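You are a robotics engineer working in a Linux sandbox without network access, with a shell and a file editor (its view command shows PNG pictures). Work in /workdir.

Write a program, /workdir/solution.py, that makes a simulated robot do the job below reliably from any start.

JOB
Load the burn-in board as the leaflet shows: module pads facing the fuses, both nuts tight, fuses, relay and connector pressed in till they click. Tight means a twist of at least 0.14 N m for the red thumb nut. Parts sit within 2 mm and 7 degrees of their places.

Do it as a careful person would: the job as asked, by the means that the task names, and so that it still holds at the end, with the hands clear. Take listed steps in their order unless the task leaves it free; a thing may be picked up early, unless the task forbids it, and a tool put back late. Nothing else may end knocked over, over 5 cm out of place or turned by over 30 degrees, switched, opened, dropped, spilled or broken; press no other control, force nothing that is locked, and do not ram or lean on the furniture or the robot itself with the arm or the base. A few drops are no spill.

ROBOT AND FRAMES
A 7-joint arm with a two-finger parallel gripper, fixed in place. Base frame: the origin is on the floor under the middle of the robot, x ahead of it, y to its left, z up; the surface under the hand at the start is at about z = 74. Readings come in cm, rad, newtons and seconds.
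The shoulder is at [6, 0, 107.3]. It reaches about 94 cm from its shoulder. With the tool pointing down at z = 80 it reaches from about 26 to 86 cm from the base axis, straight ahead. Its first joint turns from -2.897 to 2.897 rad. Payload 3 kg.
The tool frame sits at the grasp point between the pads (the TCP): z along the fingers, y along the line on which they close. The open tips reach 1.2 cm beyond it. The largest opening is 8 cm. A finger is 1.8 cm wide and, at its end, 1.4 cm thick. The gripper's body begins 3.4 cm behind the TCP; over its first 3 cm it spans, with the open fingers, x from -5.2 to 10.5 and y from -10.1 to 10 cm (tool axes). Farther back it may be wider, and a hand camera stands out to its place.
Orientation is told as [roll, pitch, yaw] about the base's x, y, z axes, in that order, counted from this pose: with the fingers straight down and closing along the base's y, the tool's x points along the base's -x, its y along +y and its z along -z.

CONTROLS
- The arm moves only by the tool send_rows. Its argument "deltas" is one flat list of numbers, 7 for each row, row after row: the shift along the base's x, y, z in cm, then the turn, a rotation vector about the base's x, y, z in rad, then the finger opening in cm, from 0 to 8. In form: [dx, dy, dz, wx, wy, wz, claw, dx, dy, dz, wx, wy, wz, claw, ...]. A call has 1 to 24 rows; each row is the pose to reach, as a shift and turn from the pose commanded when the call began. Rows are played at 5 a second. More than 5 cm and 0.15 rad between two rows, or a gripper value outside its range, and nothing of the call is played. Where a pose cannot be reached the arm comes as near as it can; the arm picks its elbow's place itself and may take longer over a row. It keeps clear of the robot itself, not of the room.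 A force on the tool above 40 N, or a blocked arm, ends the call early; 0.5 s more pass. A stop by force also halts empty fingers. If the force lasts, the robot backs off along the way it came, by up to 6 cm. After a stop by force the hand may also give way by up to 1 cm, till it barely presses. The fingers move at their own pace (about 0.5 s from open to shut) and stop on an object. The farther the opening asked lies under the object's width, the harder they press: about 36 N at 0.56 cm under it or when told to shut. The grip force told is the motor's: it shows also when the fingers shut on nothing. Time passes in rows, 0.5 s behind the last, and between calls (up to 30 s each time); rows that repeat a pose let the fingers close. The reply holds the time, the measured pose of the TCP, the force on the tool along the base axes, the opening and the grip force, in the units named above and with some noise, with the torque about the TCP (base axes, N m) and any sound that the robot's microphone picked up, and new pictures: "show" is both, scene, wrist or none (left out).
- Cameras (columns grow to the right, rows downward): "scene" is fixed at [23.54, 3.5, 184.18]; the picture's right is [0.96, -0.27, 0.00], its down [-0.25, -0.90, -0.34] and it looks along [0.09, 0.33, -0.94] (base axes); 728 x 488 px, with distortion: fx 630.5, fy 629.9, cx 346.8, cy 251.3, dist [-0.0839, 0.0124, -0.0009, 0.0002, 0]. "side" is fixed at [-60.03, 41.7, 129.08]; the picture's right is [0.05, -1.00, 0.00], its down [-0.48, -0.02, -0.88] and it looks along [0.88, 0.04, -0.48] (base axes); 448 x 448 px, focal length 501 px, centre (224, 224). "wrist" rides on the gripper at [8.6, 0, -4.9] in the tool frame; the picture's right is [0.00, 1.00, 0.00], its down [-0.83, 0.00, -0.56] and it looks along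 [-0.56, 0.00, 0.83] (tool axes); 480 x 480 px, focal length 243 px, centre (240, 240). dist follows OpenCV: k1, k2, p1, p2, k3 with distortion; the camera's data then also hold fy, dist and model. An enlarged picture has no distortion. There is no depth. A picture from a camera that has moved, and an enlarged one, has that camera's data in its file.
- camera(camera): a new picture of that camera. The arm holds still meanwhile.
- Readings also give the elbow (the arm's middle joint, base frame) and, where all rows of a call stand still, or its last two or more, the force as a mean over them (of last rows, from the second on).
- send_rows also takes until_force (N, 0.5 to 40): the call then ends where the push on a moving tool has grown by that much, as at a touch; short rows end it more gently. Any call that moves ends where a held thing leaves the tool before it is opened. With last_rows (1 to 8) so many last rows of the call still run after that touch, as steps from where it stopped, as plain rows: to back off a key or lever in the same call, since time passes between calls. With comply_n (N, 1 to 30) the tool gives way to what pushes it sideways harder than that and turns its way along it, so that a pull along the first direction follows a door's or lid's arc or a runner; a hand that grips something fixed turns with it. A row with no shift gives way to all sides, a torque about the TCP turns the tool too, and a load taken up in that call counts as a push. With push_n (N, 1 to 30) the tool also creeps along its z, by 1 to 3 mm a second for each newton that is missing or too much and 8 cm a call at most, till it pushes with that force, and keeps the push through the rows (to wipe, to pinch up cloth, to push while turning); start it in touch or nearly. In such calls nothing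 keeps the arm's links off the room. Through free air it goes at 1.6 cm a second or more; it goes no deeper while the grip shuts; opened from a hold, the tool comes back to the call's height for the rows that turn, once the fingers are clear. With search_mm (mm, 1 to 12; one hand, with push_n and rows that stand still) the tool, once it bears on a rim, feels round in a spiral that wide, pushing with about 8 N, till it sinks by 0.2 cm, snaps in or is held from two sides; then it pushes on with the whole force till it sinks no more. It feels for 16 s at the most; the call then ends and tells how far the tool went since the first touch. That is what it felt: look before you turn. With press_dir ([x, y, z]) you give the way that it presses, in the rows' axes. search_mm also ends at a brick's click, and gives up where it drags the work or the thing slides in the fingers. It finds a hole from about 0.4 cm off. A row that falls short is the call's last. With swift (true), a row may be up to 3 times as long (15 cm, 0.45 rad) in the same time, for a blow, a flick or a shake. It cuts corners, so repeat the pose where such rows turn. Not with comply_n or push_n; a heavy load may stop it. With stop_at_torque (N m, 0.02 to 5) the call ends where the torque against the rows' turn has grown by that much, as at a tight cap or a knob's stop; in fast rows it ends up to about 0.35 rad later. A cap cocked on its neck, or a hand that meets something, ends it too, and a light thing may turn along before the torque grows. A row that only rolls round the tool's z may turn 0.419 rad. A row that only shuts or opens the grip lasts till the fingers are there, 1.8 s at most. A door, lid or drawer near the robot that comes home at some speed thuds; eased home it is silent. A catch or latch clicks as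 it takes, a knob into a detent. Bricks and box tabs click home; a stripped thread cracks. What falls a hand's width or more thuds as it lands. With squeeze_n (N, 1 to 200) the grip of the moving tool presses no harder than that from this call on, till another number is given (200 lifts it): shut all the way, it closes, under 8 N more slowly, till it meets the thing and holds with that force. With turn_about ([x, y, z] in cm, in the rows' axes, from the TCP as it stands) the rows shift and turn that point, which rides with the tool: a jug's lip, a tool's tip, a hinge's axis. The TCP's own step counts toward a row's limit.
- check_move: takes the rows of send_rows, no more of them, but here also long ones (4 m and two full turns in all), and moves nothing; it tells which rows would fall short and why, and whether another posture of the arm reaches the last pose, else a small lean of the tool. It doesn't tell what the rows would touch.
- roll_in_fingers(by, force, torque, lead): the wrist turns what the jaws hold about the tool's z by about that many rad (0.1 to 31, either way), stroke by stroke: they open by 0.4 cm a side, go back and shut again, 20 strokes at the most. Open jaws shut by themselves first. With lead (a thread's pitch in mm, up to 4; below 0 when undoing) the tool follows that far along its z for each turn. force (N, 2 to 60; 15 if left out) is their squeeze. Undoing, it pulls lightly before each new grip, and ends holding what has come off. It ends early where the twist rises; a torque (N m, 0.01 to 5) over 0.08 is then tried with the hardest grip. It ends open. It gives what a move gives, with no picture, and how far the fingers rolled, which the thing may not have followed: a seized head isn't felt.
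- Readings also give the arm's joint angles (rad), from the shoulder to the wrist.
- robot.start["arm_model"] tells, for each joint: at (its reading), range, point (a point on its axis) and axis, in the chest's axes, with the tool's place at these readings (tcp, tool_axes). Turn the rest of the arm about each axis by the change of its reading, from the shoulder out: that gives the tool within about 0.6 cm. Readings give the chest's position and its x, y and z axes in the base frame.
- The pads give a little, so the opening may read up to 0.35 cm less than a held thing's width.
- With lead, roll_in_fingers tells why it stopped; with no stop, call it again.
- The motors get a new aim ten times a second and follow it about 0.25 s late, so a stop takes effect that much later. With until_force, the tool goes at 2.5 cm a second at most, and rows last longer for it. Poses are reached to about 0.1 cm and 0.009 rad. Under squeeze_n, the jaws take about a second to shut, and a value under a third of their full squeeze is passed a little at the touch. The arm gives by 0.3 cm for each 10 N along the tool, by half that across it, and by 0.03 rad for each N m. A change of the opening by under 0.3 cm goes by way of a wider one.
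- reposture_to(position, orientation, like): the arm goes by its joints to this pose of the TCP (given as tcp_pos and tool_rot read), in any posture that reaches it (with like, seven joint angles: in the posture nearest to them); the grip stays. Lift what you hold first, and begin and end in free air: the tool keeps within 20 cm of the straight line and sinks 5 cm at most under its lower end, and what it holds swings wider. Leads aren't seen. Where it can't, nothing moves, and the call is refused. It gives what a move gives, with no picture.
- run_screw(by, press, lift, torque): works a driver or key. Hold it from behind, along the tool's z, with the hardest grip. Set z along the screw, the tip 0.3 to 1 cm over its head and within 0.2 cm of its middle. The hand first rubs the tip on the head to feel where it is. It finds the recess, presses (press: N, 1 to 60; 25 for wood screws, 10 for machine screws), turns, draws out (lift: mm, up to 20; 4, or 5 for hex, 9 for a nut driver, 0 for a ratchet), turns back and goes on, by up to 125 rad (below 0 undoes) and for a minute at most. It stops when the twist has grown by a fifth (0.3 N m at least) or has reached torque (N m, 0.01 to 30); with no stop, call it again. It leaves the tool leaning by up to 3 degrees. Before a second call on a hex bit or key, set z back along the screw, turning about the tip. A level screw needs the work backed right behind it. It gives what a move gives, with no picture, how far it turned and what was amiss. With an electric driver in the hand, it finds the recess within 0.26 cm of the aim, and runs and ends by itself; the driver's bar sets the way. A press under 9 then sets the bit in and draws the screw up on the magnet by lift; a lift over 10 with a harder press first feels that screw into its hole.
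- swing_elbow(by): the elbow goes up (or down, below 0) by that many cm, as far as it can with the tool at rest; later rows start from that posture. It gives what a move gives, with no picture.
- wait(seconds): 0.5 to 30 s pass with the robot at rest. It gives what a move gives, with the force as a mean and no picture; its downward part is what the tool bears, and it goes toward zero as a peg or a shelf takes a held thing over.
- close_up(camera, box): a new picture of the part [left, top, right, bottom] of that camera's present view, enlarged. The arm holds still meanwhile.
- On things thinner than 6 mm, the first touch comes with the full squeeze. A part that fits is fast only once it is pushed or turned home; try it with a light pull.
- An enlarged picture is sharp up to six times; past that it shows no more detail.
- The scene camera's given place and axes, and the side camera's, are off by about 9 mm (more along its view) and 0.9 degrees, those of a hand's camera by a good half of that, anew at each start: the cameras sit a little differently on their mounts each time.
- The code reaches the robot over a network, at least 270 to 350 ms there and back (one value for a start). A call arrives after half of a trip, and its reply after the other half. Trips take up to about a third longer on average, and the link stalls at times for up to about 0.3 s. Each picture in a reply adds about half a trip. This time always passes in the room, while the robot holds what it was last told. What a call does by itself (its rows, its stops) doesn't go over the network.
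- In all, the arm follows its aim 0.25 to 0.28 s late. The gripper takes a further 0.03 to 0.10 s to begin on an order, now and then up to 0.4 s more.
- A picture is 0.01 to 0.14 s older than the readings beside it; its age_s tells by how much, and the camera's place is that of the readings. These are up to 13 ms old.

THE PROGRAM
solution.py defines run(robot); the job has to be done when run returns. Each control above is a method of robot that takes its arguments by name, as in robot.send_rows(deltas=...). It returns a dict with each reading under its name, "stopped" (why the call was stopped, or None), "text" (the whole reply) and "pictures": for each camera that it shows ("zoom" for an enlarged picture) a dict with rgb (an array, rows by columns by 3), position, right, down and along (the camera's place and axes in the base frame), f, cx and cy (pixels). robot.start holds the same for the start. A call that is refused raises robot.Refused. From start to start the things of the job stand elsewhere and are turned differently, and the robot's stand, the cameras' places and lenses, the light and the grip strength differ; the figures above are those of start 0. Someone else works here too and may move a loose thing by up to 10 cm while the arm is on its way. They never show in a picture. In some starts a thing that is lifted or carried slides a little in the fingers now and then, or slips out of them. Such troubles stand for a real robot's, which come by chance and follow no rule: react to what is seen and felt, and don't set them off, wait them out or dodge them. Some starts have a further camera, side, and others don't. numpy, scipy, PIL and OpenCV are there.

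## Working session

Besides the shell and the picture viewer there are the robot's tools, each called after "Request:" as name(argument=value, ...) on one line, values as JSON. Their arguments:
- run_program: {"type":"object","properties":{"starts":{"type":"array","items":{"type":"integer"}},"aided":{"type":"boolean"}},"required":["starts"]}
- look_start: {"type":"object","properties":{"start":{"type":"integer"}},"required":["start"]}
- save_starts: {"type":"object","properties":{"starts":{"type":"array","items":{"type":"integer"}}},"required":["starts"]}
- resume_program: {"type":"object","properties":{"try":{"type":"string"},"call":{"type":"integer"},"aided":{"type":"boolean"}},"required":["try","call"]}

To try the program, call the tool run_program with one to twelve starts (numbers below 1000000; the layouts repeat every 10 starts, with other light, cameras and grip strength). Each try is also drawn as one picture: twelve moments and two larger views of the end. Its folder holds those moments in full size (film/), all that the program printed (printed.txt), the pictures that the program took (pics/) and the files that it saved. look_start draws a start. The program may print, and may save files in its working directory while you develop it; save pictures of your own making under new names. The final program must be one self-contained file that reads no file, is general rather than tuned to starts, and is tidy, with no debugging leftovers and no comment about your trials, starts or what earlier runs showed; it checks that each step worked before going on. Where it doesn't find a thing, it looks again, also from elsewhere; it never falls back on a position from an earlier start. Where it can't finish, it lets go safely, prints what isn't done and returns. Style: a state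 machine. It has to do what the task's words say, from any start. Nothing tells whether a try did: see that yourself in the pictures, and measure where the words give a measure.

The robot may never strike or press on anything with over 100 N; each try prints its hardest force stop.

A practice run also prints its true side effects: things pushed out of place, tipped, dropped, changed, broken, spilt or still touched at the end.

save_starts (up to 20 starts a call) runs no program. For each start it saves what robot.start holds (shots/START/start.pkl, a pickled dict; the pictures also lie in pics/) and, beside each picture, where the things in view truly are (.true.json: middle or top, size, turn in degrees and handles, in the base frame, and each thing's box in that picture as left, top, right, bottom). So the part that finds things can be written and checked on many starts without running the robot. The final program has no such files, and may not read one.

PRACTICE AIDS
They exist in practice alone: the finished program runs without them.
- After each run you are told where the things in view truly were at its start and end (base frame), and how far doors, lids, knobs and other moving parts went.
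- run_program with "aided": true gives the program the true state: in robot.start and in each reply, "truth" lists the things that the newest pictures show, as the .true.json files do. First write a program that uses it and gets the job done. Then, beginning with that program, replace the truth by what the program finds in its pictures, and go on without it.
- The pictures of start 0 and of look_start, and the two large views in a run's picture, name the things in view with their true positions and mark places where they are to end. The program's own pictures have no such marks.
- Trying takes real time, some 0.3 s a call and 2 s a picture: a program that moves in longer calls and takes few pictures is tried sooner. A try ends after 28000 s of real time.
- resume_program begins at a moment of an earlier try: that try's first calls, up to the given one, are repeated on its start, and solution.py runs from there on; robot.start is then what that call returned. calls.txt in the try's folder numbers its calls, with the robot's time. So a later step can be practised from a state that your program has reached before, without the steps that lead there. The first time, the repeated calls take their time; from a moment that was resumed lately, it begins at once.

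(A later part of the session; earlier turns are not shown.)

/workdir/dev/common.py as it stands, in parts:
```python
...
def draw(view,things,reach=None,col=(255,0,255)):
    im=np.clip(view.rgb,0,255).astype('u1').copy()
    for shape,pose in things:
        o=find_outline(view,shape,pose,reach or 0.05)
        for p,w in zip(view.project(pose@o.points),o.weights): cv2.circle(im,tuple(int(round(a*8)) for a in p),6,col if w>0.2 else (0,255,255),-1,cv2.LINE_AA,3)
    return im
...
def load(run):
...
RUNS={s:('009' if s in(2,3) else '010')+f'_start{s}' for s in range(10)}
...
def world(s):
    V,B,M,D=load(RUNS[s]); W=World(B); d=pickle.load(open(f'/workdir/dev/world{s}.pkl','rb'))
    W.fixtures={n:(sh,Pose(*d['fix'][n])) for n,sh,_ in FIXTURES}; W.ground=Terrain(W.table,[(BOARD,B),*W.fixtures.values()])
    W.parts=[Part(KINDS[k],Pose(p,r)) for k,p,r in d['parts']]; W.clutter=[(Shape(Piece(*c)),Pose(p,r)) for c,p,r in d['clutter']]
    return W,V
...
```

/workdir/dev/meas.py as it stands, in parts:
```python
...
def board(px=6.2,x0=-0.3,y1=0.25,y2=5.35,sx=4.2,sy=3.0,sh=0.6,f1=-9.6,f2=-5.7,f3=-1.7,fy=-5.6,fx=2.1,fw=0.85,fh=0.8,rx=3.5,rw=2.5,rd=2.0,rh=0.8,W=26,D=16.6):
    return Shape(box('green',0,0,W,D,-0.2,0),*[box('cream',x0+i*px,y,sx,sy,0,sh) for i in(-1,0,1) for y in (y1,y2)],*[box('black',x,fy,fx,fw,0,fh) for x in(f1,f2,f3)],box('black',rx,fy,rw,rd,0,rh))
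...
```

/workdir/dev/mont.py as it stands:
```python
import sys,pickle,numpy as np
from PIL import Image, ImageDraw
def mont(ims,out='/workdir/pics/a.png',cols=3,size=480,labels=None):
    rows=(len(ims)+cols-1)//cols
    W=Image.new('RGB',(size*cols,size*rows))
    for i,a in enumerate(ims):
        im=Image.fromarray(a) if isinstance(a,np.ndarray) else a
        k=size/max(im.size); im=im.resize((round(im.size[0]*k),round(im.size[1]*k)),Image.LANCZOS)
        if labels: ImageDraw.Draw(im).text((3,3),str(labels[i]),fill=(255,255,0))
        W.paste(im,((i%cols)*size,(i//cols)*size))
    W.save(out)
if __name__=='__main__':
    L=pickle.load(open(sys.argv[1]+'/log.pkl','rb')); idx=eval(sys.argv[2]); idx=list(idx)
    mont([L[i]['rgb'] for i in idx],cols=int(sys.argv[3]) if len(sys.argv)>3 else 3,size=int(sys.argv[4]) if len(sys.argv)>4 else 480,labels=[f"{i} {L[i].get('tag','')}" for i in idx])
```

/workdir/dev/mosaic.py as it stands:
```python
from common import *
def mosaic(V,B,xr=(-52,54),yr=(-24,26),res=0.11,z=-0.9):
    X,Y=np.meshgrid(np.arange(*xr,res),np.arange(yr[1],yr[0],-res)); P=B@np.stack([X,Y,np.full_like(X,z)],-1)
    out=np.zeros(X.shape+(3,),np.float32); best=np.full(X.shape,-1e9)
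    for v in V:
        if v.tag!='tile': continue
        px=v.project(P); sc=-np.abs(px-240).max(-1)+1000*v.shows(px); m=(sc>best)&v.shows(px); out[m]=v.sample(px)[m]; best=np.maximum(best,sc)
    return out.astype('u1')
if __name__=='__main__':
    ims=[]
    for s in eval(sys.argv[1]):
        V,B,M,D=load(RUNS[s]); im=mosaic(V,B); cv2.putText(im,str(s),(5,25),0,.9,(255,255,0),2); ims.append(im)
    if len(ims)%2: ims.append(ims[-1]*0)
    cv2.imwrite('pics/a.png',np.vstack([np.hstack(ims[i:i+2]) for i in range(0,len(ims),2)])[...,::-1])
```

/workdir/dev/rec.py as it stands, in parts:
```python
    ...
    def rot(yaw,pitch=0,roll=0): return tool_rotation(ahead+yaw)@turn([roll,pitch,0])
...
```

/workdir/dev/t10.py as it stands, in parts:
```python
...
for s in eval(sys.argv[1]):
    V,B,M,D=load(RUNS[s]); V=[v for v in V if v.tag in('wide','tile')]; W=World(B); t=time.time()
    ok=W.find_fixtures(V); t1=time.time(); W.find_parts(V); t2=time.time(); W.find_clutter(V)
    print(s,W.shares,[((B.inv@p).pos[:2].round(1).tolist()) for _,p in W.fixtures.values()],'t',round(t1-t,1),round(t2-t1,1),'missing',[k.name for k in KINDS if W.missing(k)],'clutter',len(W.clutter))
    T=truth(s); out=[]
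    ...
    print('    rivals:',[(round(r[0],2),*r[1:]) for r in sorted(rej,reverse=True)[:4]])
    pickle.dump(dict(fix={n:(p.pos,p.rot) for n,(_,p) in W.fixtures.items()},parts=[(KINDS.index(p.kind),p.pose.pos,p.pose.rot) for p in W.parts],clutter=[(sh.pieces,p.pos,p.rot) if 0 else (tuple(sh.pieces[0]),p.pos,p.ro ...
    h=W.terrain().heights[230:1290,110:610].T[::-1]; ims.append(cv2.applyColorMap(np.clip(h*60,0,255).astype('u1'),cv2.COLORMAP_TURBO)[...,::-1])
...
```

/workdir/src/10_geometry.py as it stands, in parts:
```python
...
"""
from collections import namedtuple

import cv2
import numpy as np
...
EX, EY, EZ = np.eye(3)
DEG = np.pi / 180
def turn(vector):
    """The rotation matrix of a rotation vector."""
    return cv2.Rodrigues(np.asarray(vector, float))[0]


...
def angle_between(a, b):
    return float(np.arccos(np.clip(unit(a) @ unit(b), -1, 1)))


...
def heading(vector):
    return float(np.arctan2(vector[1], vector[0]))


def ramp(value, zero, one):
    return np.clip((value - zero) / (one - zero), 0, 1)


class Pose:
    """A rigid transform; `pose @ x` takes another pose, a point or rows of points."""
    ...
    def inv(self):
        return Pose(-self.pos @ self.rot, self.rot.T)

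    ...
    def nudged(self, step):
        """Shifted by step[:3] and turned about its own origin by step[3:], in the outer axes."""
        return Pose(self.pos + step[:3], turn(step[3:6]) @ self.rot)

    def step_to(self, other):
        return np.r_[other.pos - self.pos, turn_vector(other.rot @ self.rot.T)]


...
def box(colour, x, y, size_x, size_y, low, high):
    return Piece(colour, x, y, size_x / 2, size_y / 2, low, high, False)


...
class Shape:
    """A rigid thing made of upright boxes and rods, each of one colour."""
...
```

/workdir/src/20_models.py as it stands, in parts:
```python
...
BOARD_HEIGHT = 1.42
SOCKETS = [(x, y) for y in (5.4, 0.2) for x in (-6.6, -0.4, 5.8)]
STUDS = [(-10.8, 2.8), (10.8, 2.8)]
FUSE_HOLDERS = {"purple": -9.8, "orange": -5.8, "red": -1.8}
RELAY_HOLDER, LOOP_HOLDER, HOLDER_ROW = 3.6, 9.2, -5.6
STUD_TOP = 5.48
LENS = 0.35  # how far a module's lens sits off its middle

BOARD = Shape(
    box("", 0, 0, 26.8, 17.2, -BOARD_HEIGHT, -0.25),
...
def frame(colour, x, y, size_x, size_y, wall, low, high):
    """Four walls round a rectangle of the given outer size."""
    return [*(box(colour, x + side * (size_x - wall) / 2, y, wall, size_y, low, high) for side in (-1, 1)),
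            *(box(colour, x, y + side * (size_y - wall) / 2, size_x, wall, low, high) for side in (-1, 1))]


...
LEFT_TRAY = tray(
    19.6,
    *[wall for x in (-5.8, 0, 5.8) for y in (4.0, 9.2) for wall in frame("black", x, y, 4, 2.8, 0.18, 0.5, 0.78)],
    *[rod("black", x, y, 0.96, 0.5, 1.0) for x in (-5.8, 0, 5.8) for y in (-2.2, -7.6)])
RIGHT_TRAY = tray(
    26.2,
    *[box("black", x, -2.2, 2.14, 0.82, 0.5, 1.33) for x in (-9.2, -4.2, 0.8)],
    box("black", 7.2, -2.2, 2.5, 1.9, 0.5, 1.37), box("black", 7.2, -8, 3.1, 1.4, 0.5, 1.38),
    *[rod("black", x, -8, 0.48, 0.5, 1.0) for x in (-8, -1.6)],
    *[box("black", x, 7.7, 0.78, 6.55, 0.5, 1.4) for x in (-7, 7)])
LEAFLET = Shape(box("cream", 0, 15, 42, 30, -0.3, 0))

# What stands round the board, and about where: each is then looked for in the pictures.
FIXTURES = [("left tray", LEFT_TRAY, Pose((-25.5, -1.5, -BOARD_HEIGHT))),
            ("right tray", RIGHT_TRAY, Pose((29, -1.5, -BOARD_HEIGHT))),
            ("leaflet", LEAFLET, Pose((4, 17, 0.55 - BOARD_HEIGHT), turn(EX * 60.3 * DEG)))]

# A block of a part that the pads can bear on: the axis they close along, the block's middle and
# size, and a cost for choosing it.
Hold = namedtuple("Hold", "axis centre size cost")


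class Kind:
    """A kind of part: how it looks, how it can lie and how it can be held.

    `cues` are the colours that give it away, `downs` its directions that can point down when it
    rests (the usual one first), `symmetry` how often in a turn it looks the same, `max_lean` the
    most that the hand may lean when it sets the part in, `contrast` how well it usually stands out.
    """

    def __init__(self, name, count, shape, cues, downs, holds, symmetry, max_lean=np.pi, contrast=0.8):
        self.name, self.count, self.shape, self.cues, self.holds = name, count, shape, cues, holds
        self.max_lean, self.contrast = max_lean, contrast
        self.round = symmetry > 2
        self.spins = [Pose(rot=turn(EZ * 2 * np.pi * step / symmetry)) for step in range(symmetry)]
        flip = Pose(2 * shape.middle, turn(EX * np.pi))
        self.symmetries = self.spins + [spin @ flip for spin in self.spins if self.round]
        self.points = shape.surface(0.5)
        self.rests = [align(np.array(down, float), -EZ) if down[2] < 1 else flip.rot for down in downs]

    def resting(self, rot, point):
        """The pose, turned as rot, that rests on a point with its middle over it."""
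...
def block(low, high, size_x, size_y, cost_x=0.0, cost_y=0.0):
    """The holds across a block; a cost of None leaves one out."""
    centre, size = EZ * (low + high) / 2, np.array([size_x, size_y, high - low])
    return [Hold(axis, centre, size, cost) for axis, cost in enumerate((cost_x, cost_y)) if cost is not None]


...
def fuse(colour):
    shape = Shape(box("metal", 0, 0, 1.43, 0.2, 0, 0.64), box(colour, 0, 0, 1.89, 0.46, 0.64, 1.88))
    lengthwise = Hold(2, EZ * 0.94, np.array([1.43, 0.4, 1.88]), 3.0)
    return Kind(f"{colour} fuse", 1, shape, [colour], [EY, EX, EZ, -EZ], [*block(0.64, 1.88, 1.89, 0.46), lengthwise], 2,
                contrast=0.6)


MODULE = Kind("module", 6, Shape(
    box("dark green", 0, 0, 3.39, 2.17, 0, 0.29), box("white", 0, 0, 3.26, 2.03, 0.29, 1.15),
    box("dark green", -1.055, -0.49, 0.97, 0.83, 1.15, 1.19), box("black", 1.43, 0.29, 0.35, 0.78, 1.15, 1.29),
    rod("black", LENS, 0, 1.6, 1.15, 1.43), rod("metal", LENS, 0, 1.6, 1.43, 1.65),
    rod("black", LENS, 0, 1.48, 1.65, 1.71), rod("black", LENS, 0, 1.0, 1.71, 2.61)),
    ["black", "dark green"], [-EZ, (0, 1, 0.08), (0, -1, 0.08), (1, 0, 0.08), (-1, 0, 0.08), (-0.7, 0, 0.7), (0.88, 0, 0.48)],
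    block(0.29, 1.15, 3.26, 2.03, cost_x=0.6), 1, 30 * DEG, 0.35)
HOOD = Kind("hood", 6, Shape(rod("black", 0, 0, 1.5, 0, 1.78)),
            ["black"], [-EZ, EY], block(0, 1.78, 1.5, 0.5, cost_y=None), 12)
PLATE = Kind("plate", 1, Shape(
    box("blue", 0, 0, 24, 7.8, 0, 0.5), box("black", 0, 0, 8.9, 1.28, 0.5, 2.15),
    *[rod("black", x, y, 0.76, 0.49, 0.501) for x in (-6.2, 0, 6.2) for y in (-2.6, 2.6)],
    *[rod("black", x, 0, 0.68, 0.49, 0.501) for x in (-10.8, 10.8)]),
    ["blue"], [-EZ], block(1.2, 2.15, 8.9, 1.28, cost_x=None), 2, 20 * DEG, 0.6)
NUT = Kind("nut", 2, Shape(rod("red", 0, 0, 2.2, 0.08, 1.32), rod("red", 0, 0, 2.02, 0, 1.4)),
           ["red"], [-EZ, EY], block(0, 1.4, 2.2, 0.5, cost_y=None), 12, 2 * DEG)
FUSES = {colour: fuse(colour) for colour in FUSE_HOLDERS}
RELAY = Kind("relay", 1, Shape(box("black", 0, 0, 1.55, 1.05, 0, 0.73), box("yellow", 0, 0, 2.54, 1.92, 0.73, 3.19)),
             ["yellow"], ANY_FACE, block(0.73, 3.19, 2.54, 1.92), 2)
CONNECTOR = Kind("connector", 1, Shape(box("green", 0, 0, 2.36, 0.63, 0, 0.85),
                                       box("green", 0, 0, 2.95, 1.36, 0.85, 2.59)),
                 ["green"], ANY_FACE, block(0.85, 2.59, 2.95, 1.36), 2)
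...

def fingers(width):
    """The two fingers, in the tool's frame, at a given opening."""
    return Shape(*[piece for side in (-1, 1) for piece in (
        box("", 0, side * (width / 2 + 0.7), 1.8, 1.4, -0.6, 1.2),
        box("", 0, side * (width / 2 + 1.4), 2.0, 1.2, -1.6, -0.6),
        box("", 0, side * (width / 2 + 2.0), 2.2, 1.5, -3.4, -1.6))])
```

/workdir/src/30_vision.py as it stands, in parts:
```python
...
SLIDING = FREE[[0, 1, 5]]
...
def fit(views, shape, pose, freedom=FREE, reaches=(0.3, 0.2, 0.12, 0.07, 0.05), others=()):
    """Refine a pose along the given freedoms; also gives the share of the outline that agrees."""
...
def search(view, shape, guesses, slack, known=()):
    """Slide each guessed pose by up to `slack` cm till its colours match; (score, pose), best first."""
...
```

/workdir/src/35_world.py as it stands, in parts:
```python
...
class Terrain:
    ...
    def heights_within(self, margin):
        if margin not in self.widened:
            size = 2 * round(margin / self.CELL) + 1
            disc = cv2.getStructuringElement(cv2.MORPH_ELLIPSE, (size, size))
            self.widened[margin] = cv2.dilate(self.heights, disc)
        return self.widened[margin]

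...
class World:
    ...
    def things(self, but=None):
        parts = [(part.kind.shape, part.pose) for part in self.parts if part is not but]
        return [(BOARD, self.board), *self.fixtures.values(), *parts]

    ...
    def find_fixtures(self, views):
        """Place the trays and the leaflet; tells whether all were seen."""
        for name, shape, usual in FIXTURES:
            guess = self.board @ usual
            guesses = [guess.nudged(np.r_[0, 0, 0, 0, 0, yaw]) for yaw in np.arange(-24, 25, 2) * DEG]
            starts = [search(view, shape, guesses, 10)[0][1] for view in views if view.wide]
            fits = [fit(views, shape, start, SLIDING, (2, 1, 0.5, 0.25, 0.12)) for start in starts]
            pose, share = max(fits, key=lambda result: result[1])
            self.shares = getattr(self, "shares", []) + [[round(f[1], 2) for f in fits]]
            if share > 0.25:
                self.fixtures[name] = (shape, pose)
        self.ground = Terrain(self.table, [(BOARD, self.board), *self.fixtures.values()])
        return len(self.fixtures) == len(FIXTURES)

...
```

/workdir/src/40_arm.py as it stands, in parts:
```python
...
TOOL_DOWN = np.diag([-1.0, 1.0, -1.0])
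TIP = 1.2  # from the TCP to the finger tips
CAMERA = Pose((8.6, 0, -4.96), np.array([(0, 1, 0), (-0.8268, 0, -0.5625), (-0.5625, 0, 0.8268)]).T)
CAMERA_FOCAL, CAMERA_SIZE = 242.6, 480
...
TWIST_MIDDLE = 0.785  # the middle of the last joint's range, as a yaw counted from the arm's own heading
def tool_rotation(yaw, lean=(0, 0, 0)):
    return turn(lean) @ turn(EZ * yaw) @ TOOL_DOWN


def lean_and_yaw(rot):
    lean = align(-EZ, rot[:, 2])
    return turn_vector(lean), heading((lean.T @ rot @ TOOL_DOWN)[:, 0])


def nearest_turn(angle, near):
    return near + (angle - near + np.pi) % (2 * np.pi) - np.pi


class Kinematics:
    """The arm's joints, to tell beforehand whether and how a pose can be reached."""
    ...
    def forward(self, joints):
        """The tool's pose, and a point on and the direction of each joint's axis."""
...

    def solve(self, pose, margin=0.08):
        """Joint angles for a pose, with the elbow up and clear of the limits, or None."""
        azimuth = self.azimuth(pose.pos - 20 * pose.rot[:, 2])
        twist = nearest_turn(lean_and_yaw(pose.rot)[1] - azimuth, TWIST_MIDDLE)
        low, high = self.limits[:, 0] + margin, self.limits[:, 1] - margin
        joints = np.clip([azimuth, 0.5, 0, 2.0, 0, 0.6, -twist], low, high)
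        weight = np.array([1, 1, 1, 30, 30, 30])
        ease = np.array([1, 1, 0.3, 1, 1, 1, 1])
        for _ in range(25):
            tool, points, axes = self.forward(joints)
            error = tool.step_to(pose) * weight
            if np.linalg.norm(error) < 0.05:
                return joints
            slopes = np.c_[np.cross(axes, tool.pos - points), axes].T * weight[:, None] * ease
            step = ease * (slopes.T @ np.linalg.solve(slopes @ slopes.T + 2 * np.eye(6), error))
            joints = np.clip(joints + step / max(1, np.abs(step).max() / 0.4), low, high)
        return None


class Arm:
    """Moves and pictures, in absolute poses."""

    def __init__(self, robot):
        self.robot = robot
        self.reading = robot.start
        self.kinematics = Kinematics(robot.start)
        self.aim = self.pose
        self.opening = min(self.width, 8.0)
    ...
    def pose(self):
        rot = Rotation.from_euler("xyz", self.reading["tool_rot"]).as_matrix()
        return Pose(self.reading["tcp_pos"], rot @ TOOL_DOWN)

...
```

View /workdir/start0/pics/000_scene.png

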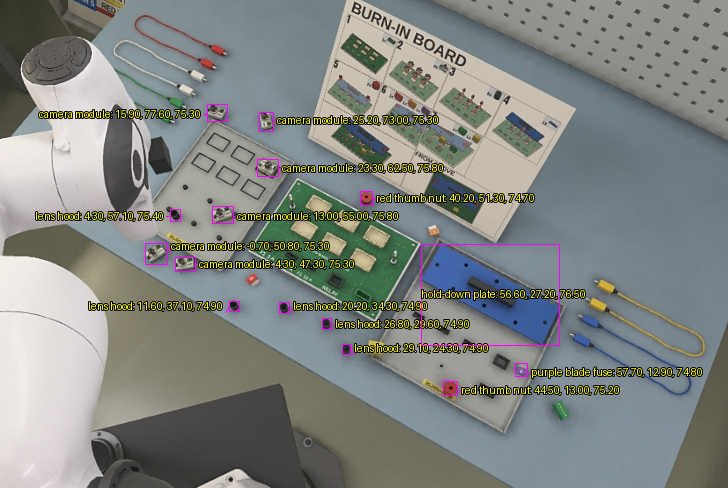

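```bash
cd /workdir; cat > dev/t12.py <<'E'
from common import *
ims=[]
for s in range(10):
    V,B,M,D=load(RUNS[s]); g=B@FIXTURES[2][2]; VV=[v for v in V if v.tag in('wide','tile','first')]; out=[]
    for v in [v for v in V if v.tag in('first',)]:
        guesses=[g.nudged(np.r_[0,0,0,0,0,y]) for y in np.arange(-24,25,2)*DEG]
        for sh in (LEAFLET,Shape(box("cream",0,5,42,10,-.3,0)),Shape(box("cream",0,1.5,42,3,-.3,0))):
            sc,p=search(v,sh,guesses,10)[0]; q=B.inv@p
            p2,share=fit(VV,LEAFLET,p,SLIDING,(2,1,.5,.25,.12)); q2=B.inv@p2
            out.append(f"{sc:.2f} {q.pos[:2].round(1)} {heading(q.rot[:,0])/DEG:.0f} -> {share:.2f} {q2.pos[:2].round(1)} {heading(q2.rot[:,0])/DEG:.0f}")
        ims+=[draw(v,[(LEAFLET,p2)])]
    print(s,' | '.join(out))
mont(ims,cols=5,size=300)
E
python3 dev/t12.py
```

```text
0 0.57 [ 4.9 15.6] 4 -> 0.88 [ 4.5 16.8] -2 | 0.35 [ 4.5 17. ] -2 -> 0.88 [ 4.5 16.8] -2 | 0.47 [ 4.7 16.8] -2 -> 0.88 [ 4.5 16.8] -2
1 0.49 [ 1.3 14.3] 2 -> 0.89 [-1.1 17.3] -7 | 0.32 [ 0.7 25. ] 0 -> 0.23 [-0.  25.4] -6 | 0.45 [-1.  17.3] -6 -> 0.89 [-1.1 17.3] -7
2 0.50 [ 7.5 13.5] 6 -> 0.13 [ 6.4 14.6] 1 | 0.31 [ 4.7 25.2] 10 -> 0.13 [ 5.4 26.5] 8 | 0.44 [ 6.1 18.2] -0 -> 0.95 [ 6.4 18.4] 1
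3 0.48 [ 7.8 13.7] 6 -> 0.91 [ 6.8 17.5] -8 | 0.34 [ 6.6 17.2] -8 -> 0.91 [ 6.8 17.5] -8 | 0.49 [ 6.8 17.5] -8 -> 0.91 [ 6.8 17.5] -8
4 0.54 [-0.3 14.3] 2 -> 0.91 [-2.4 16.5] -7 | 0.32 [-2.  16.7] -6 -> 0.91 [-2.4 16.5] -7 | 0.49 [-2.3 16.3] -6 -> 0.91 [-2.4 16.5] -7
5 0.56 [ 1.2 14.6] 8 -> 0.94 [-0.3 17.8] -0 | 0.31 [-0.2 17.9] 0 -> 0.94 [-0.3 17.8] -0 | 0.48 [-0.5 17.7] 0 -> 0.94 [-0.3 17.8] -0
6 0.47 [ 0.3 16.3] 12 -> 0.88 [-1.2 17.6] 6 | 0.29 [ 2.7 26. ] 14 -> 0.16 [ 2.6 27.1] 11 | 0.45 [-1.3 17.7] 6 -> 0.88 [-1.2 17.6] 6
7 0.50 [-2.3 21.3] -4 -> 0.86 [ 0.3 17.9] -5 | 0.34 [ 0.3 17.7] -6 -> 0.86 [ 0.3 17.9] -5 | 0.46 [ 0.3 17.7] -6 -> 0.86 [ 0.3 17.9] -5
8 0.52 [-1.9 15.3] 2 -> 0.94 [-4.2 18.1] 3 | 0.31 [ 1.6 26.9] 10 -> 0.21 [-1.7 27.6] 4 | 0.46 [-4.  17.9] 4 -> 0.94 [-4.2 18.1] 3
9 0.53 [-1.4 15.3] 0 -> 0.88 [-0.3 15.6] -1 | 0.36 [-0.5 15.8] -2 -> 0.88 [-0.3 15.6] -1 | 0.45 [-0.2 15.6] 0 -> 0.88 [-0.3 15.6] -1
```

View /workdir/pics/a.png

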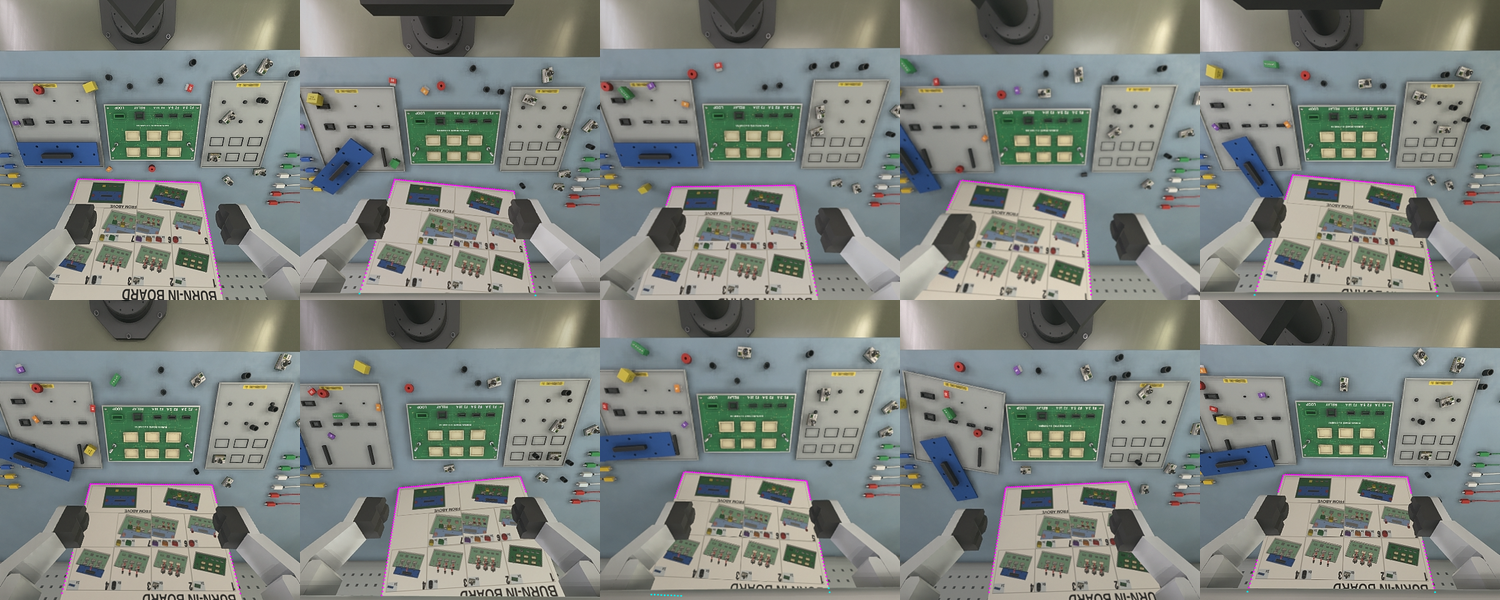

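```bash
cd /workdir; python3 - <<'E'
import re
p='src/20_models.py'; s=open(p).read()
s=s.replace('''LEAFLET = Shape(box("cream", 0, 15, 42, 30, -0.3, 0))

# What stands round the board, and about where: each is then looked for in the pictures.
FIXTURES = [("left tray", LEFT_TRAY, Pose((-25.5, -1.5, -BOARD_HEIGHT))),
            ("right tray", RIGHT_TRAY, Pose((29, -1.5, -BOARD_HEIGHT))),
            ("leaflet", LEAFLET, Pose((4, 17, 0.55 - BOARD_HEIGHT), turn(EX * 60.3 * DEG)))]
''','''LEAFLET = Shape(box("cream", 0, 15, 42, 30, -0.3, 0))
LEAFLET_FOOT = Shape(box("cream", 0, 1.5, 42, 3, -0.3, 0))

# What stands round the board, the piece of it to look for, and about where to begin looking.
FIXTURES = [(LEFT_TRAY, LEFT_TRAY, Pose((-25.5, -1.5, -BOARD_HEIGHT))),
            (RIGHT_TRAY, RIGHT_TRAY, Pose((29, -1.5, -BOARD_HEIGHT))),
            (LEAFLET, LEAFLET_FOOT, Pose((2, 17, 0.55 - BOARD_HEIGHT), turn(EX * 60.3 * DEG)))]
''')
open(p,'w').write(s)
p='src/35_world.py'; s=open(p).read()
s=s.replace('''        for name, shape, usual in FIXTURES:
''','''        for shape, mark, usual in FIXTURES:
''').replace("starts = [search(view, shape, guesses, 10)","starts = [search(view, mark, guesses, 10)").replace('''            self.shares = getattr(self, "shares", []) + [[round(f[1], 2) for f in fits]]
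''','').replace("self.fixtures[name] = (shape, pose)","self.fixtures[shape] = pose").replace("*self.fixtures.values()","*self.fixtures.items()")
open(p,'w').write(s)
p='dev/common.py'; s=open(p).read()
s=s.replace("W.fixtures={n:(sh,Pose(*d['fix'][n])) for n,sh,_ in FIXTURES}","W.fixtures={f[0]:Pose(*p) for f,p in zip(FIXTURES,d['fix'])}").replace("*W.fixtures.values()","*W.fixtures.items()")
open(p,'w').write(s)
p='dev/t10.py'; s=open(p).read()
s=s.replace("v.tag in('wide','tile')","v.tag in('first','wide','tile')").replace("print(s,W.shares,","print(s,").replace("for _,p in W.fixtures.values()","for p in W.fixtures.values()").replace("fix={n:(p.pos,p.rot) for n,(_,p) in W.fixtures.items()}","fix=[(p.pos,p.rot) for p in W.fixtures.values()]")
open(p,'w').write(s)
E
python3 dev/t10.py "[0,1,2,3,4]" > /tmp/a.txt & python3 dev/t10.py "[5,6,7,8,9]" > /tmp/b.txt; wait; grep -v rivals /tmp/a.txt | cut -c1-220 | grep -v "^    " ; cat /tmp/b.txt
python3 - <<'E'
import sys; sys.path.insert(0,'dev')
from mont import *
A=pickle.load(open('runs/004_start2/log.pkl','rb')); B=pickle.load(open('runs/005_start2/log.pkl','rb'))
g=lambda L,i:(L['L'] if isinstance(L,dict) else L)[i]['rgb']
mont([g(A,10),g(A,16),g(A,18),g(A,20),g(B,0),g(B,3),g(B,6),g(B,9),g(B,13),g(B,21)],cols=5,size=330,out='pics/b.png')
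E
```

```text
0 [[-25.5, -1.5], [28.8, -1.5], [4.5, 16.8]] t 3.8 6.8 missing [] clutter 10
1 [[-25.5, -1.5], [28.8, -1.5], [-1.1, 17.3]] t 3.7 9.3 missing [] clutter 8
2 [[-25.5, -1.5], [28.8, -1.5], [6.4, 18.4]] t 4.3 6.0 missing [] clutter 8
3 [[-25.5, -1.5], [29.0, -1.3], [6.8, 17.5]] t 4.2 9.4 missing [] clutter 8
4 [[-25.5, -1.5], [28.5, -0.7], [-2.4, 16.5]] t 4.1 8.8 missing [] clutter 8
5 [[-27.7, -1.5], [28.8, -1.5], [-0.3, 17.8]] t 5.1 58.1 missing ['hood'] clutter 9
    pla:0.94 mod:1.11/e0.3 mod:0.82/e0.4 mod:0.70 mod:0.54L mod:0.65/e1.1L mod:0.48/e0.2 hoo:1.12 hoo:1.05 hoo:1.04 hoo:1.01 hoo:0.37L nut:0.86 nut:0.74 pur:0.90L ora:0.95L red:1.00L rel:0.71 con:0.85
    best false: [(0.47, 'modu', [-25.0, -25.0]), (0.44, 'modu', [-43.0, 11.0]), (0.4, 'modu', [-43.0, 11.0])]
    rivals: [(1.89, 'rela', 'hood', 1.7), (1.59, 'rela', 'hood', 1.7), (0.95, 'modu', 'modu', 3.1), (0.89, 'hood', 'hood', 1.3)]
6 [[-25.5, -1.5], [33.3, -0.8], [-1.2, 17.6]] t 4.3 19.1 missing [] clutter 7
    pla:1.09 mod:1.07 mod:1.02 mod:0.91 mod:0.91 mod:0.61 mod:0.53 hoo:1.05 hoo:1.02 hoo:1.01 hoo:1.00 hoo:0.92 hoo:0.91 nut:0.77 nut:0.56 pur:0.81L ora:1.03L red:0.92L rel:0.91 con:0.97
    best false: [(0.3, 'nut', [-44.0, 23.0]), (0.3, 'red ', [-42.0, 26.0]), (0.27, 'red ', [-45.0, 26.0])]
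    rivals: [(0.84, 'nut', 'nut', 1.6), (0.83, 'nut', 'nut', 1.6), (0.7, 'hood', 'modu', 0.0), (0.68, 'purp', 'purp', 3.1)]
7 [[-25.5, -1.5], [28.8, -1.4], [0.3, 17.9]] t 4.1 7.6 missing ['relay'] clutter 6
    pla:0.80 mod:0.80 mod:0.73 mod:0.66 mod:0.65 mod:0.62 mod:0.62 hoo:1.10 hoo:1.05 hoo:1.01 hoo:1.01 hoo:1.00 hoo:0.94 nut:0.75 nut:0.51 pur:1.05L ora:1.02L red:0.88L con:0.88
    best false: [(0.28, 'conn', [-43.0, 11.0]), (0.28, 'rela', [47.0, 14.0]), (0.28, 'nut', [-44.0, 23.0])]
    rivals: [(0.94, 'nut', 'nut', 1.6), (0.85, 'nut', 'nut', 1.6), (0.69, 'hood', 'modu', 0.0), (0.62, 'red ', 'red ', 3.1)]
8 [[-25.5, -1.5], [28.8, -1.4], [-4.2, 18.1]] t 3.7 8.3 missing [] clutter 8
    pla:1.01 mod:1.05 mod:1.04 mod:0.97 mod:0.84 mod:0.77 mod:0.77/e0.2 hoo:1.04 hoo:1.00 hoo:0.95 hoo:0.76 hoo:0.69 hoo:0.61 nut:0.92/e0.2 nut:0.59 pur:1.20L ora:0.96L red:0.91L rel:1.08 con:0.90
    best false: [(0.32, 'conn', [-43.0, 11.0]), (0.28, 'red ', [-45.0, 26.0]), (0.27, 'conn', [-43.0, 7.0])]
    rivals: [(0.92, 'red ', 'red ', 3.1), (0.64, 'red ', 'red ', 3.1), (0.57, 'hood', 'hood', 1.6), (0.54, 'nut', 'nut', 1.6)]
9 [[-25.5, -1.5], [28.8, -1.5], [-0.3, 15.6]] t 3.2 5.2 missing [] clutter 7
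    pla:0.98/e0.2 mod:1.05 mod:0.98 mod:0.84 mod:0.72 mod:0.70 mod:0.65 hoo:1.10 hoo:0.97 hoo:0.90 hoo:0.86 hoo:0.75 hoo:0.71 nut:0.79 nut:0.78 pur:0.88L ora:0.95L red:0.96L rel:0.91 con:0.90
    best false: [(0.3, 'conn', [-44.0, 7.0]), (0.3, 'red ', [-45.0, 26.0]), (0.25, 'conn', [-43.0, 7.0])]
    rivals: [(0.75, 'hood', 'modu', 0.0), (0.72, 'hood', 'modu', 0.0), (0.61, 'red ', 'red ', 3.1), (0.61, 'purp', 'purp', 3.1)]
```

View /workdir/pics/b.png

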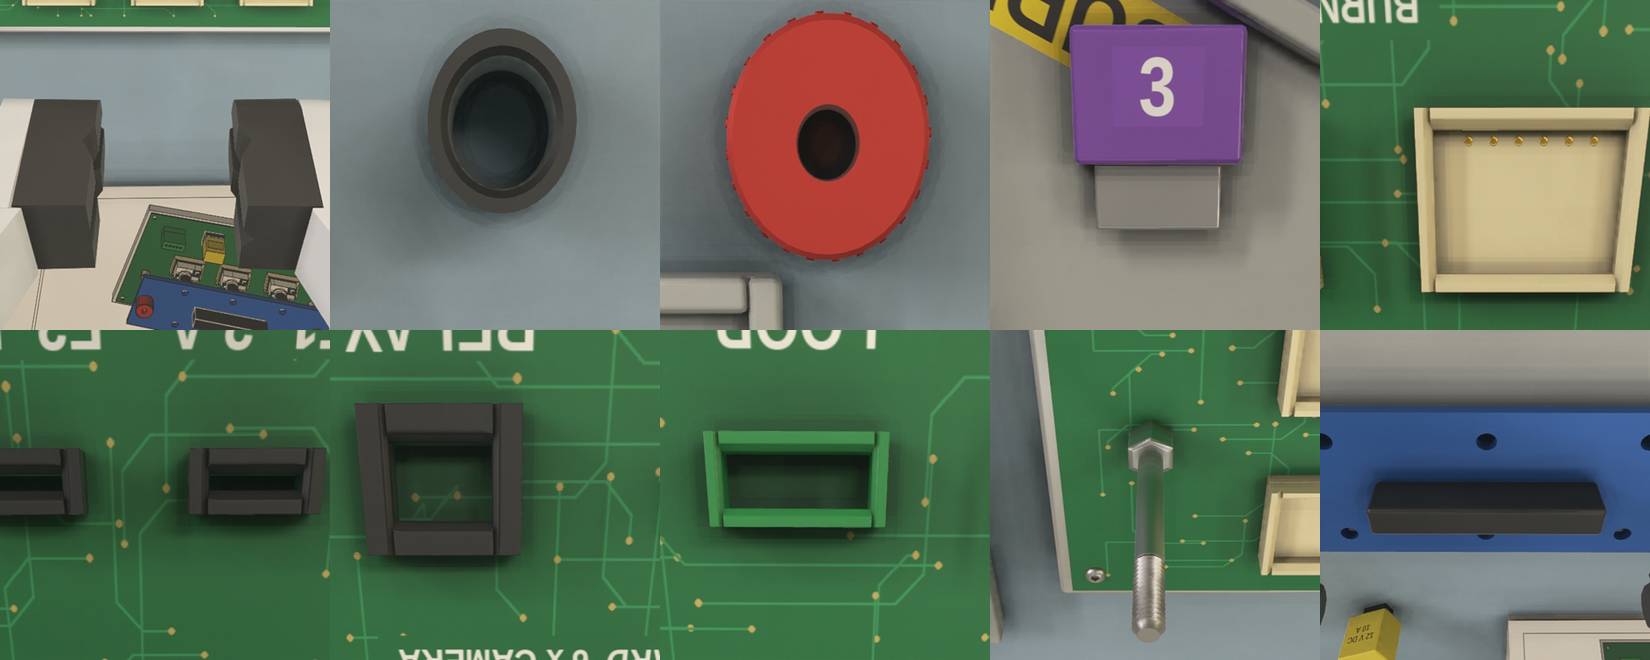

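```bash
cd /workdir
cat dev/t11.py | head -20; python3 - <<'E'
import sys; sys.path.insert(0,'dev')
from common import *
S=pickle.load(open('shots/2/start.pkl','rb')); K=Kinematics(S); print(K.limits.T, K.zero, K.points, K.axes)
print({k:v for k,v in S.items() if k not in('pictures','arm_model','text')})
for s in range(10):
    S=pickle.load(open(f'shots/{s}/start.pkl','rb')); print(s,S['tcp_pos'],S['tool_rot'],S['joint angles'],list(S['pictures']))
E
```

```text
from common import *
ims=[];lab=[]
for s in (1,3):
    W,V=world(s); W.parts=[]; V=[v for v in V if v.tag=='tile']
    for t in [t for t in truth(s) if 'module' in t['name']]:
        c=np.array(t['centre']); v=min(V,key=lambda v:np.abs(v.project(c)-240).max())
        P=W.best_poses(MODULE,MODULE.rests[:1],v,c,1.5,3); p,sh=fit([v],MODULE.shape,W.put_down(MODULE,P[0][1]),SLIDING,(.5,.25,.12),W.things())
        pa=[round(q.area,1) for q in W.unexplained(v,['black'])['black'] if np.linalg.norm(q.middle-c)<2]
        print([round(a,2) for a,_ in P],round(sh,2),(p@MODULE.shape.middle-c).round(2),round(heading(p.rot[:,0])/DEG-t['yaw'],1),pa)
        ims.append(crop(v,[(MODULE.shape,p)],c))
mont(ims,cols=6,size=240)
[[-2.862 -1.728 -2.862  0.105 -2.862 -0.576 -3.648]
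 [ 2.862  1.728  2.862  3.037  2.862  3.124  2.077]] [ 1.471 -0.267  0.45   2.573  0.158  0.816  1.799] [[  6.     0.   107.31]
 [  6.     0.   107.31]
 [  5.17  -8.29 137.79]
 [  2.31  -0.8  139.75]
 [ -6.54  31.58 119.37]
 [ -6.54  31.58 119.37]
 [ -8.53  40.16 108.67]] [[ 0.     0.     1.   ]
 [-0.995  0.099  0.   ]
 [-0.026 -0.262  0.965]
 [-0.938 -0.328 -0.115]
 [-0.165  0.709 -0.685]
 [-0.974 -0.226 -0.   ]
 [ 0.     0.    -1.   ]]
{'stopped': None, 'clock': 0.0, 'tcp_pos': [-8.53, 40.15, 98.65], 'tool_rot': [0.0, 0.0, 0.0], 'ft_force': [-1.3, 0.4, -0.5], 'ft_torque': [0.01, 0.0, 0.04], 'width': 8.03, 'finger_force': 0.0, 'joint angles': [1.471, -0.267, 0.45, 2.573, 0.159, 0.815, 1.799], 'elbow': [2.52, -0.8, 139.72], 'chest position': [-0.0, -0.0, 107.31], 'chest axes': [[1.0, 0.0, 0.0], [0.0, 1.0, 0.0], [0.0, 0.0, 1.0]]}
0 [6.18, 47.63, 106.49] [0.0, 0.0, 0.0] [1.094, -0.227, 0.452, 2.314, 0.115, 1.035, 1.478] ['scene', 'wrist', 'side']
1 [16.46, 34.41, 106.42] [0.0, 0.0, 0.001] [1.269, -0.583, 0.005, 2.651, 0.003, 1.073, 1.271] ['scene', 'wrist', 'side']
2 [-8.53, 40.15, 98.65] [0.0, 0.0, 0.0] [1.471, -0.267, 0.45, 2.573, 0.159, 0.815, 1.799] ['scene', 'wrist', 'side']
3 [43.0, -24.55, 101.77] [0.0, 0.0, 0.0] [0.37, -0.401, -0.929, 2.47, -0.391, 0.958, -0.286] ['scene', 'wrist', 'side']
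4 [43.41, 5.48, 101.77] [0.0, 0.0, 0.0] [0.14, -0.456, 0.007, 2.681, 0.003, 0.915, 0.143] ['scene', 'wrist', 'side']
5 [9.91, 36.88, 103.64] [0.0, 0.0, 0.0] [1.321, -0.513, 0.141, 2.67, 0.084, 0.983, 1.398] ['scene', 'wrist', 'side']
6 [42.74, -15.72, 100.15] [0.0, 0.0, 0.0] [-0.019, -0.38, -0.389, 2.637, -0.185, 0.869, -0.262] ['scene', 'wrist', 'side']
7 [25.44, 35.32, 99.44] [0.0, 0.0, 0.0] [1.047, -0.33, 0.021, 2.639, 0.009, 0.833, 1.059] ['scene', 'wrist', 'side']
8 [54.04, -4.75, 106.85] [0.0, 0.0, 0.0] [-0.058, -0.188, -0.04, 2.29, -0.009, 1.04, -0.093] ['scene', 'wrist', 'side']
9 [38.8, 13.43, 108.89] [0.0, 0.0, 0.0] [0.449, -0.625, -0.052, 2.616, -0.033, 1.15, 0.419] ['scene', 'wrist', 'side']
```

```bash
cd /workdir; python3 - <<'E'
p='src/10_geometry.py'; s=open(p).read()
s=s.replace("from collections import namedtuple\n","from collections import namedtuple\nfrom functools import lru_cache\n")
s=s.replace('''    def step_to(self, other):''','''    def swung(self, rot, point):
        """Turned by rot about a point."""
        return Pose(point + rot @ (self.pos - point), rot @ self.rot)

    def step_to(self, other):''')
s=s.replace('''def ramp(value, zero, one):''','''def tilt(rot):
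    """How far a frame's z leans from straight up."""
    return angle_between(rot[:, 2], EZ)


def ramp(value, zero, one):''')
open(p,'w').write(s)

p='src/20_models.py'; s=open(p).read()
s=s.replace('''# A block of a part that the pads can bear on: the axis they close along, the block's middle and
# size, and a cost for choosing it.
Hold = namedtuple("Hold", "axis centre size cost")
''','''
class Hold:
    """A block of a part that the pads can bear on, closing along one of its axes, at some cost."""

    def __init__(self, axis, centre, size, cost):
        self.axis, self.centre, self.width, self.cost = np.eye(3)[axis], centre, size[axis], cost
        steps = [[0] if index == axis else np.linspace(-0.46, 0.46, 12) for index in range(3)]
        self.face = centre + np.stack(np.meshgrid(*steps), -1).reshape(-1, 3) * size
        self.area = np.prod(size) / self.width

    def cover(self, tool):
        """The share of its face that lies between the pads, for a tool pose in the part's frame."""
        local = tool.inv @ self.face
        return np.mean((np.abs(local[:, 0]) < PAD / 2) & (np.abs(local[:, 2] - TIP + PAD / 2) < PAD / 2))
''')
s=s.replace('''LENS = 0.35  # how far a module's lens sits off its middle
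''','''LENS = 0.35  # how far a module's lens sits off its middle
TIP, PAD = 1.2, 1.8  # from the TCP to the finger tips, and the side of a finger's square pad
''')
s=s.replace('''    most that the hand may lean when it sets the part in, `contrast` how well it usually stands out.
    """

    def __init__(self, name, count, shape, cues, downs, holds, symmetry, max_lean=np.pi, contrast=0.8):
        self.name, self.count, self.shape, self.cues, self.holds = name, count, shape, cues, holds
        self.max_lean, self.contrast = max_lean, contrast
''','''    most that the hand may lean when it sets the part in, `contrast` how well it usually stands out,
    `clearance` the room to leave under the finger tips.
    """

    def __init__(self, name, count, shape, cues, downs, holds, symmetry, max_lean=62, contrast=0.8, clearance=0.2):
        self.name, self.count, self.shape, self.cues, self.holds = name, count, shape, cues, holds
        self.max_lean, self.contrast, self.clearance = max_lean * DEG, contrast, clearance
''')
s=s.replace("                contrast=0.6)","                contrast=0.6, clearance=0.02)")
s=s.replace("1, 30 * DEG, 0.35)","1, max_lean=30, contrast=0.35, clearance=0.15)").replace("block(1.2, 2.15, 8.9, 1.28, cost_x=None), 2, 20 * DEG, 0.6)","block(1.5, 2.15, 8.9, 1.28, cost_x=None), 2, max_lean=20, contrast=0.6)").replace("12, 2 * DEG)","12, max_lean=2)")
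s=s.replace('''def fingers(width):''','''# A place on the board: the part's pose there, and how far above it the part meets the mouth.
Slot = namedtuple("Slot", "name kind pose depth")
STEPS = [
    *[Slot(f"module {number}", MODULE, Pose((x, y, 0.2)), 0.49) for number, (x, y) in enumerate(SOCKETS, 1)],
    *[Slot(f"hood {number}", HOOD, Pose((x + LENS, y, 1.91)), 0.9) for number, (x, y) in enumerate(SOCKETS, 1)],
    Slot("plate", PLATE, Pose((0, 2.8, 3.69)), STUD_TOP - 3.69),
    *[Slot(f"nut {number}", NUT, Pose((x, y, 4.19)), STUD_TOP - 4.19) for number, (x, y) in enumerate(STUDS, 1)],
    *[Slot(f"{colour} fuse", FUSES[colour], Pose((x, HOLDER_ROW, 0.23)), 0.64) for colour, x in FUSE_HOLDERS.items()],
    Slot("relay", RELAY, Pose((RELAY_HOLDER, HOLDER_ROW, 0.07)), 0.73),
    Slot("connector", CONNECTOR, Pose((LOOP_HOLDER, HOLDER_ROW, 0.05)), 0.85)]


def fingers(width):''')
s=s.replace("1.8, 1.4, -0.6, 1.2)","PAD, 1.4, TIP - PAD, TIP)")
open(p,'w').write(s)

p='src/35_world.py'; s=open(p).read()
s=s.replace('''            disc = cv2.getStructuringElement(cv2.MORPH_ELLIPSE, (size, size))
            self.widened[margin] = cv2.dilate(self.heights, disc)''','''            around = cv2.getStructuringElement(cv2.MORPH_ELLIPSE if margin < 1 else cv2.MORPH_RECT, (size, size))
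            self.widened[margin] = cv2.dilate(self.heights, around)''')
open(p,'w').write(s)

p='src/40_arm.py'; s=open(p).read()
s=s.replace("TIP = 1.2  # from the TCP to the finger tips\n","")
a=s.index("    def solve(self, pose, margin=0.08):"); b=s.index("class Arm:")
s=s[:a]+'''    def solve(self, pose, flipped=False):
        """Joint angles for a pose, clear of the limits, with the wrist as usual or turned over; or None."""
        azimuth = self.azimuth(pose.pos - 20 * pose.rot[:, 2])
        twist = lean_and_yaw(pose.rot)[1] - azimuth
        if not flipped:
            return self._descend(pose, [azimuth, 0.5, 0, 2.0, 0, 0.6, -nearest_turn(twist, TWIST_MIDDLE)])
        for side in (1, -1):
            last = -nearest_turn(twist - 2.6 * side, TWIST_MIDDLE)
            joints = self._descend(pose, [azimuth + 0.6 * side, 0.6, -0.5 * side, 2.5, -2.4 * side, 0.7, last])
            if joints is not None:
                return joints
        return None

    def _descend(self, pose, joints):
        low, high = self.limits[:, 0] + 0.1, self.limits[:, 1] - 0.1
        joints = np.clip(joints, low, high)
        weight = np.array([1, 1, 1, 30, 30, 30])
        ease = np.array([1, 1, 0.3, 1, 1, 1, 1])
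        for _ in range(25):
            tool, points, axes = self.forward(joints)
            error = tool.step_to(pose) * weight
            if np.linalg.norm(error) < 0.05:
                return joints
            slopes = np.c_[np.cross(axes, tool.pos - points), axes].T * weight[:, None] * ease
            step = ease * (slopes.T @ np.linalg.solve(slopes @ slopes.T + 2 * np.eye(6), error))
            joints = np.clip(joints + step / max(1, np.abs(step).max() / 0.4), low, high)
        return None


'''+s[b:]
open(p,'w').write(s)
E
cat > dev/t13.py <<'E'
from common import *
import time
for s in (2,1,3,4,5,6,8,9):
    W,V=world(s); K=Kinematics(pickle.load(open(f'shots/{s}/start.pkl','rb'))); ahead=heading(W.board.rot[:,1]); print(s)
    for x in (-9.8,-1.8):
      for yaw,lean in ((0,57),(np.pi,42),(0,35),(np.pi,30)):
        R=turn(W.board.rot[:,0]*lean*DEG)@tool_rotation(ahead+yaw+np.pi); P=Pose(W.board@(x,-5.6,2),R); t=time.time()
        n=K.solve(P); f=K.solve(P,True)
        if x<-5 or s in(1,9): print('  ',x,lean,'cam up' if R[2,0]>0 else 'cam low',n if n is None else n.round(2),f if f is None else f.round(2))
E
python3 dev/t13.py
```

```text
2
   -9.8 57 cam up [ 1.68  0.48 -0.27  2.47 -2.45  0.76 -0.04] [ 1.96  0.54 -0.52  2.45 -2.45  0.67  0.08]
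   -9.8 42 cam low None [ 1.84  0.52 -0.51  2.34 -2.5   0.32 -3.14]
   -9.8 35 cam up [ 1.65  0.5  -0.39  2.3  -2.4   0.2  -0.2 ] [ 1.79  0.54 -0.51  2.27 -2.49  0.15 -0.04]
   -9.8 30 cam low None [ 1.76  0.56 -0.51  2.22 -2.47  0.03 -3.23]
1
   -9.8 57 cam up [ 0.91  0.38 -0.24  2.71 -2.48  0.89  0.03] [ 1.24  0.44 -0.52  2.69 -2.47  0.8   0.15]
   -9.8 42 cam low None [ 1.1   0.38 -0.52  2.59 -2.57  0.45 -3.07]
   -9.8 35 cam up [ 0.86  0.36 -0.36  2.55 -2.54  0.33 -0.07] [ 1.04  0.39 -0.51  2.53 -2.6   0.29  0.05]
   -9.8 30 cam low None [ 1.    0.41 -0.5   2.48 -2.63  0.17 -3.09]
   -1.8 57 cam up None [ 1.01  0.39 -0.51  2.81 -2.73  0.92  0.21]
   -1.8 42 cam low None None
   -1.8 35 cam up None None
   -1.8 30 cam low None None
3
   -9.8 57 cam up [ 0.13  0.49 -0.27  2.45 -2.4   0.75 -0.06] [ 0.42  0.55 -0.52  2.43 -2.41  0.65  0.06]
   -9.8 42 cam low None [ 0.3   0.53 -0.52  2.32 -2.44  0.31 -3.18]
   -9.8 35 cam up [ 0.08  0.5  -0.37  2.29 -2.32  0.21 -0.27] [ 0.25  0.55 -0.52  2.26 -2.42  0.14 -0.09]
   -9.8 30 cam low None [ 0.23  0.57 -0.53  2.21 -2.38  0.02 -3.29]
4
   -9.8 57 cam up [ 1.    0.41 -0.23  2.62 -2.33  0.85 -0.03] [ 1.34  0.48 -0.53  2.6  -2.32  0.74  0.08]
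   -9.8 42 cam low None [ 1.2   0.43 -0.53  2.51 -2.39  0.41 -3.16]
   -9.8 35 cam up [ 0.86  0.38 -0.28  2.49 -2.31  0.33 -0.24] [ 1.14  0.44 -0.53  2.46 -2.39  0.24 -0.07]
   -9.8 30 cam low None [ 1.11  0.46 -0.53  2.41 -2.38  0.13 -3.25]
5
   -9.8 57 cam up [ 1.66  0.66 -0.33  2.11 -2.38  0.56 -0.14] [ 1.85  0.72 -0.51  2.08 -2.39  0.48 -0.02]
   -9.8 42 cam low None [ 1.75  0.73 -0.52  1.96 -2.31  0.12 -3.33]
   -9.8 35 cam up [ 1.67  0.72 -0.5   1.95 -2.   -0.   -0.55] [ 1.77  0.78 -0.6   1.9  -2.14 -0.07 -0.34]
   -9.8 30 cam low None [ 1.83  0.87 -0.71  1.81 -2.18 -0.26 -3.38]
6
   -9.8 57 cam up [ 1.    0.5  -0.25  2.42 -2.27  0.75 -0.12] [ 1.3   0.57 -0.53  2.39 -2.26  0.63 -0.01]
   -9.8 42 cam low None [ 1.18  0.55 -0.53  2.3  -2.25  0.3  -3.28]
   -9.8 35 cam up [ 0.89  0.49 -0.31  2.3  -2.1   0.25 -0.42] [ 1.14  0.56 -0.55  2.26 -2.19  0.14 -0.25]
   -9.8 30 cam low None [ 1.14  0.59 -0.59  2.23 -2.09  0.01 -3.5 ]
8
   -9.8 57 cam up None [ 1.74  0.47 -0.5   2.6  -2.75  0.79  0.18]
   -9.8 42 cam low None None
   -9.8 35 cam up None None
   -9.8 30 cam low None None
9
   -9.8 57 cam up [ 0.35  0.43 -0.2   2.57 -2.11  0.84 -0.1 ] [ 0.73  0.5  -0.55  2.55 -2.09  0.7  -0.01]
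   -9.8 42 cam low None [ 0.59  0.45 -0.55  2.49 -2.12  0.4  -3.28]
   -9.8 35 cam up [ 0.19  0.38 -0.23  2.49 -2.05  0.37 -0.36] [ 0.53  0.45 -0.56  2.46 -2.09  0.25 -0.23]
   -9.8 30 cam low None [ 0.5   0.46 -0.57  2.43 -2.03  0.14 -3.47]
   -1.8 57 cam up [ 0.23  0.37 -0.21  2.73 -2.33  0.9   0.02] [ 0.61  0.43 -0.54  2.71 -2.32  0.79  0.13]
   -1.8 42 cam low None [ 0.44  0.37 -0.53  2.63 -2.42  0.47 -3.12]
   -1.8 35 cam up [ 0.07  0.32 -0.25  2.61 -2.37  0.39 -0.17] [ 0.38  0.37 -0.53  2.58 -2.44  0.31 -0.02]
   -1.8 30 cam low None [ 0.34  0.39 -0.53  2.53 -2.45  0.19 -3.18]
```

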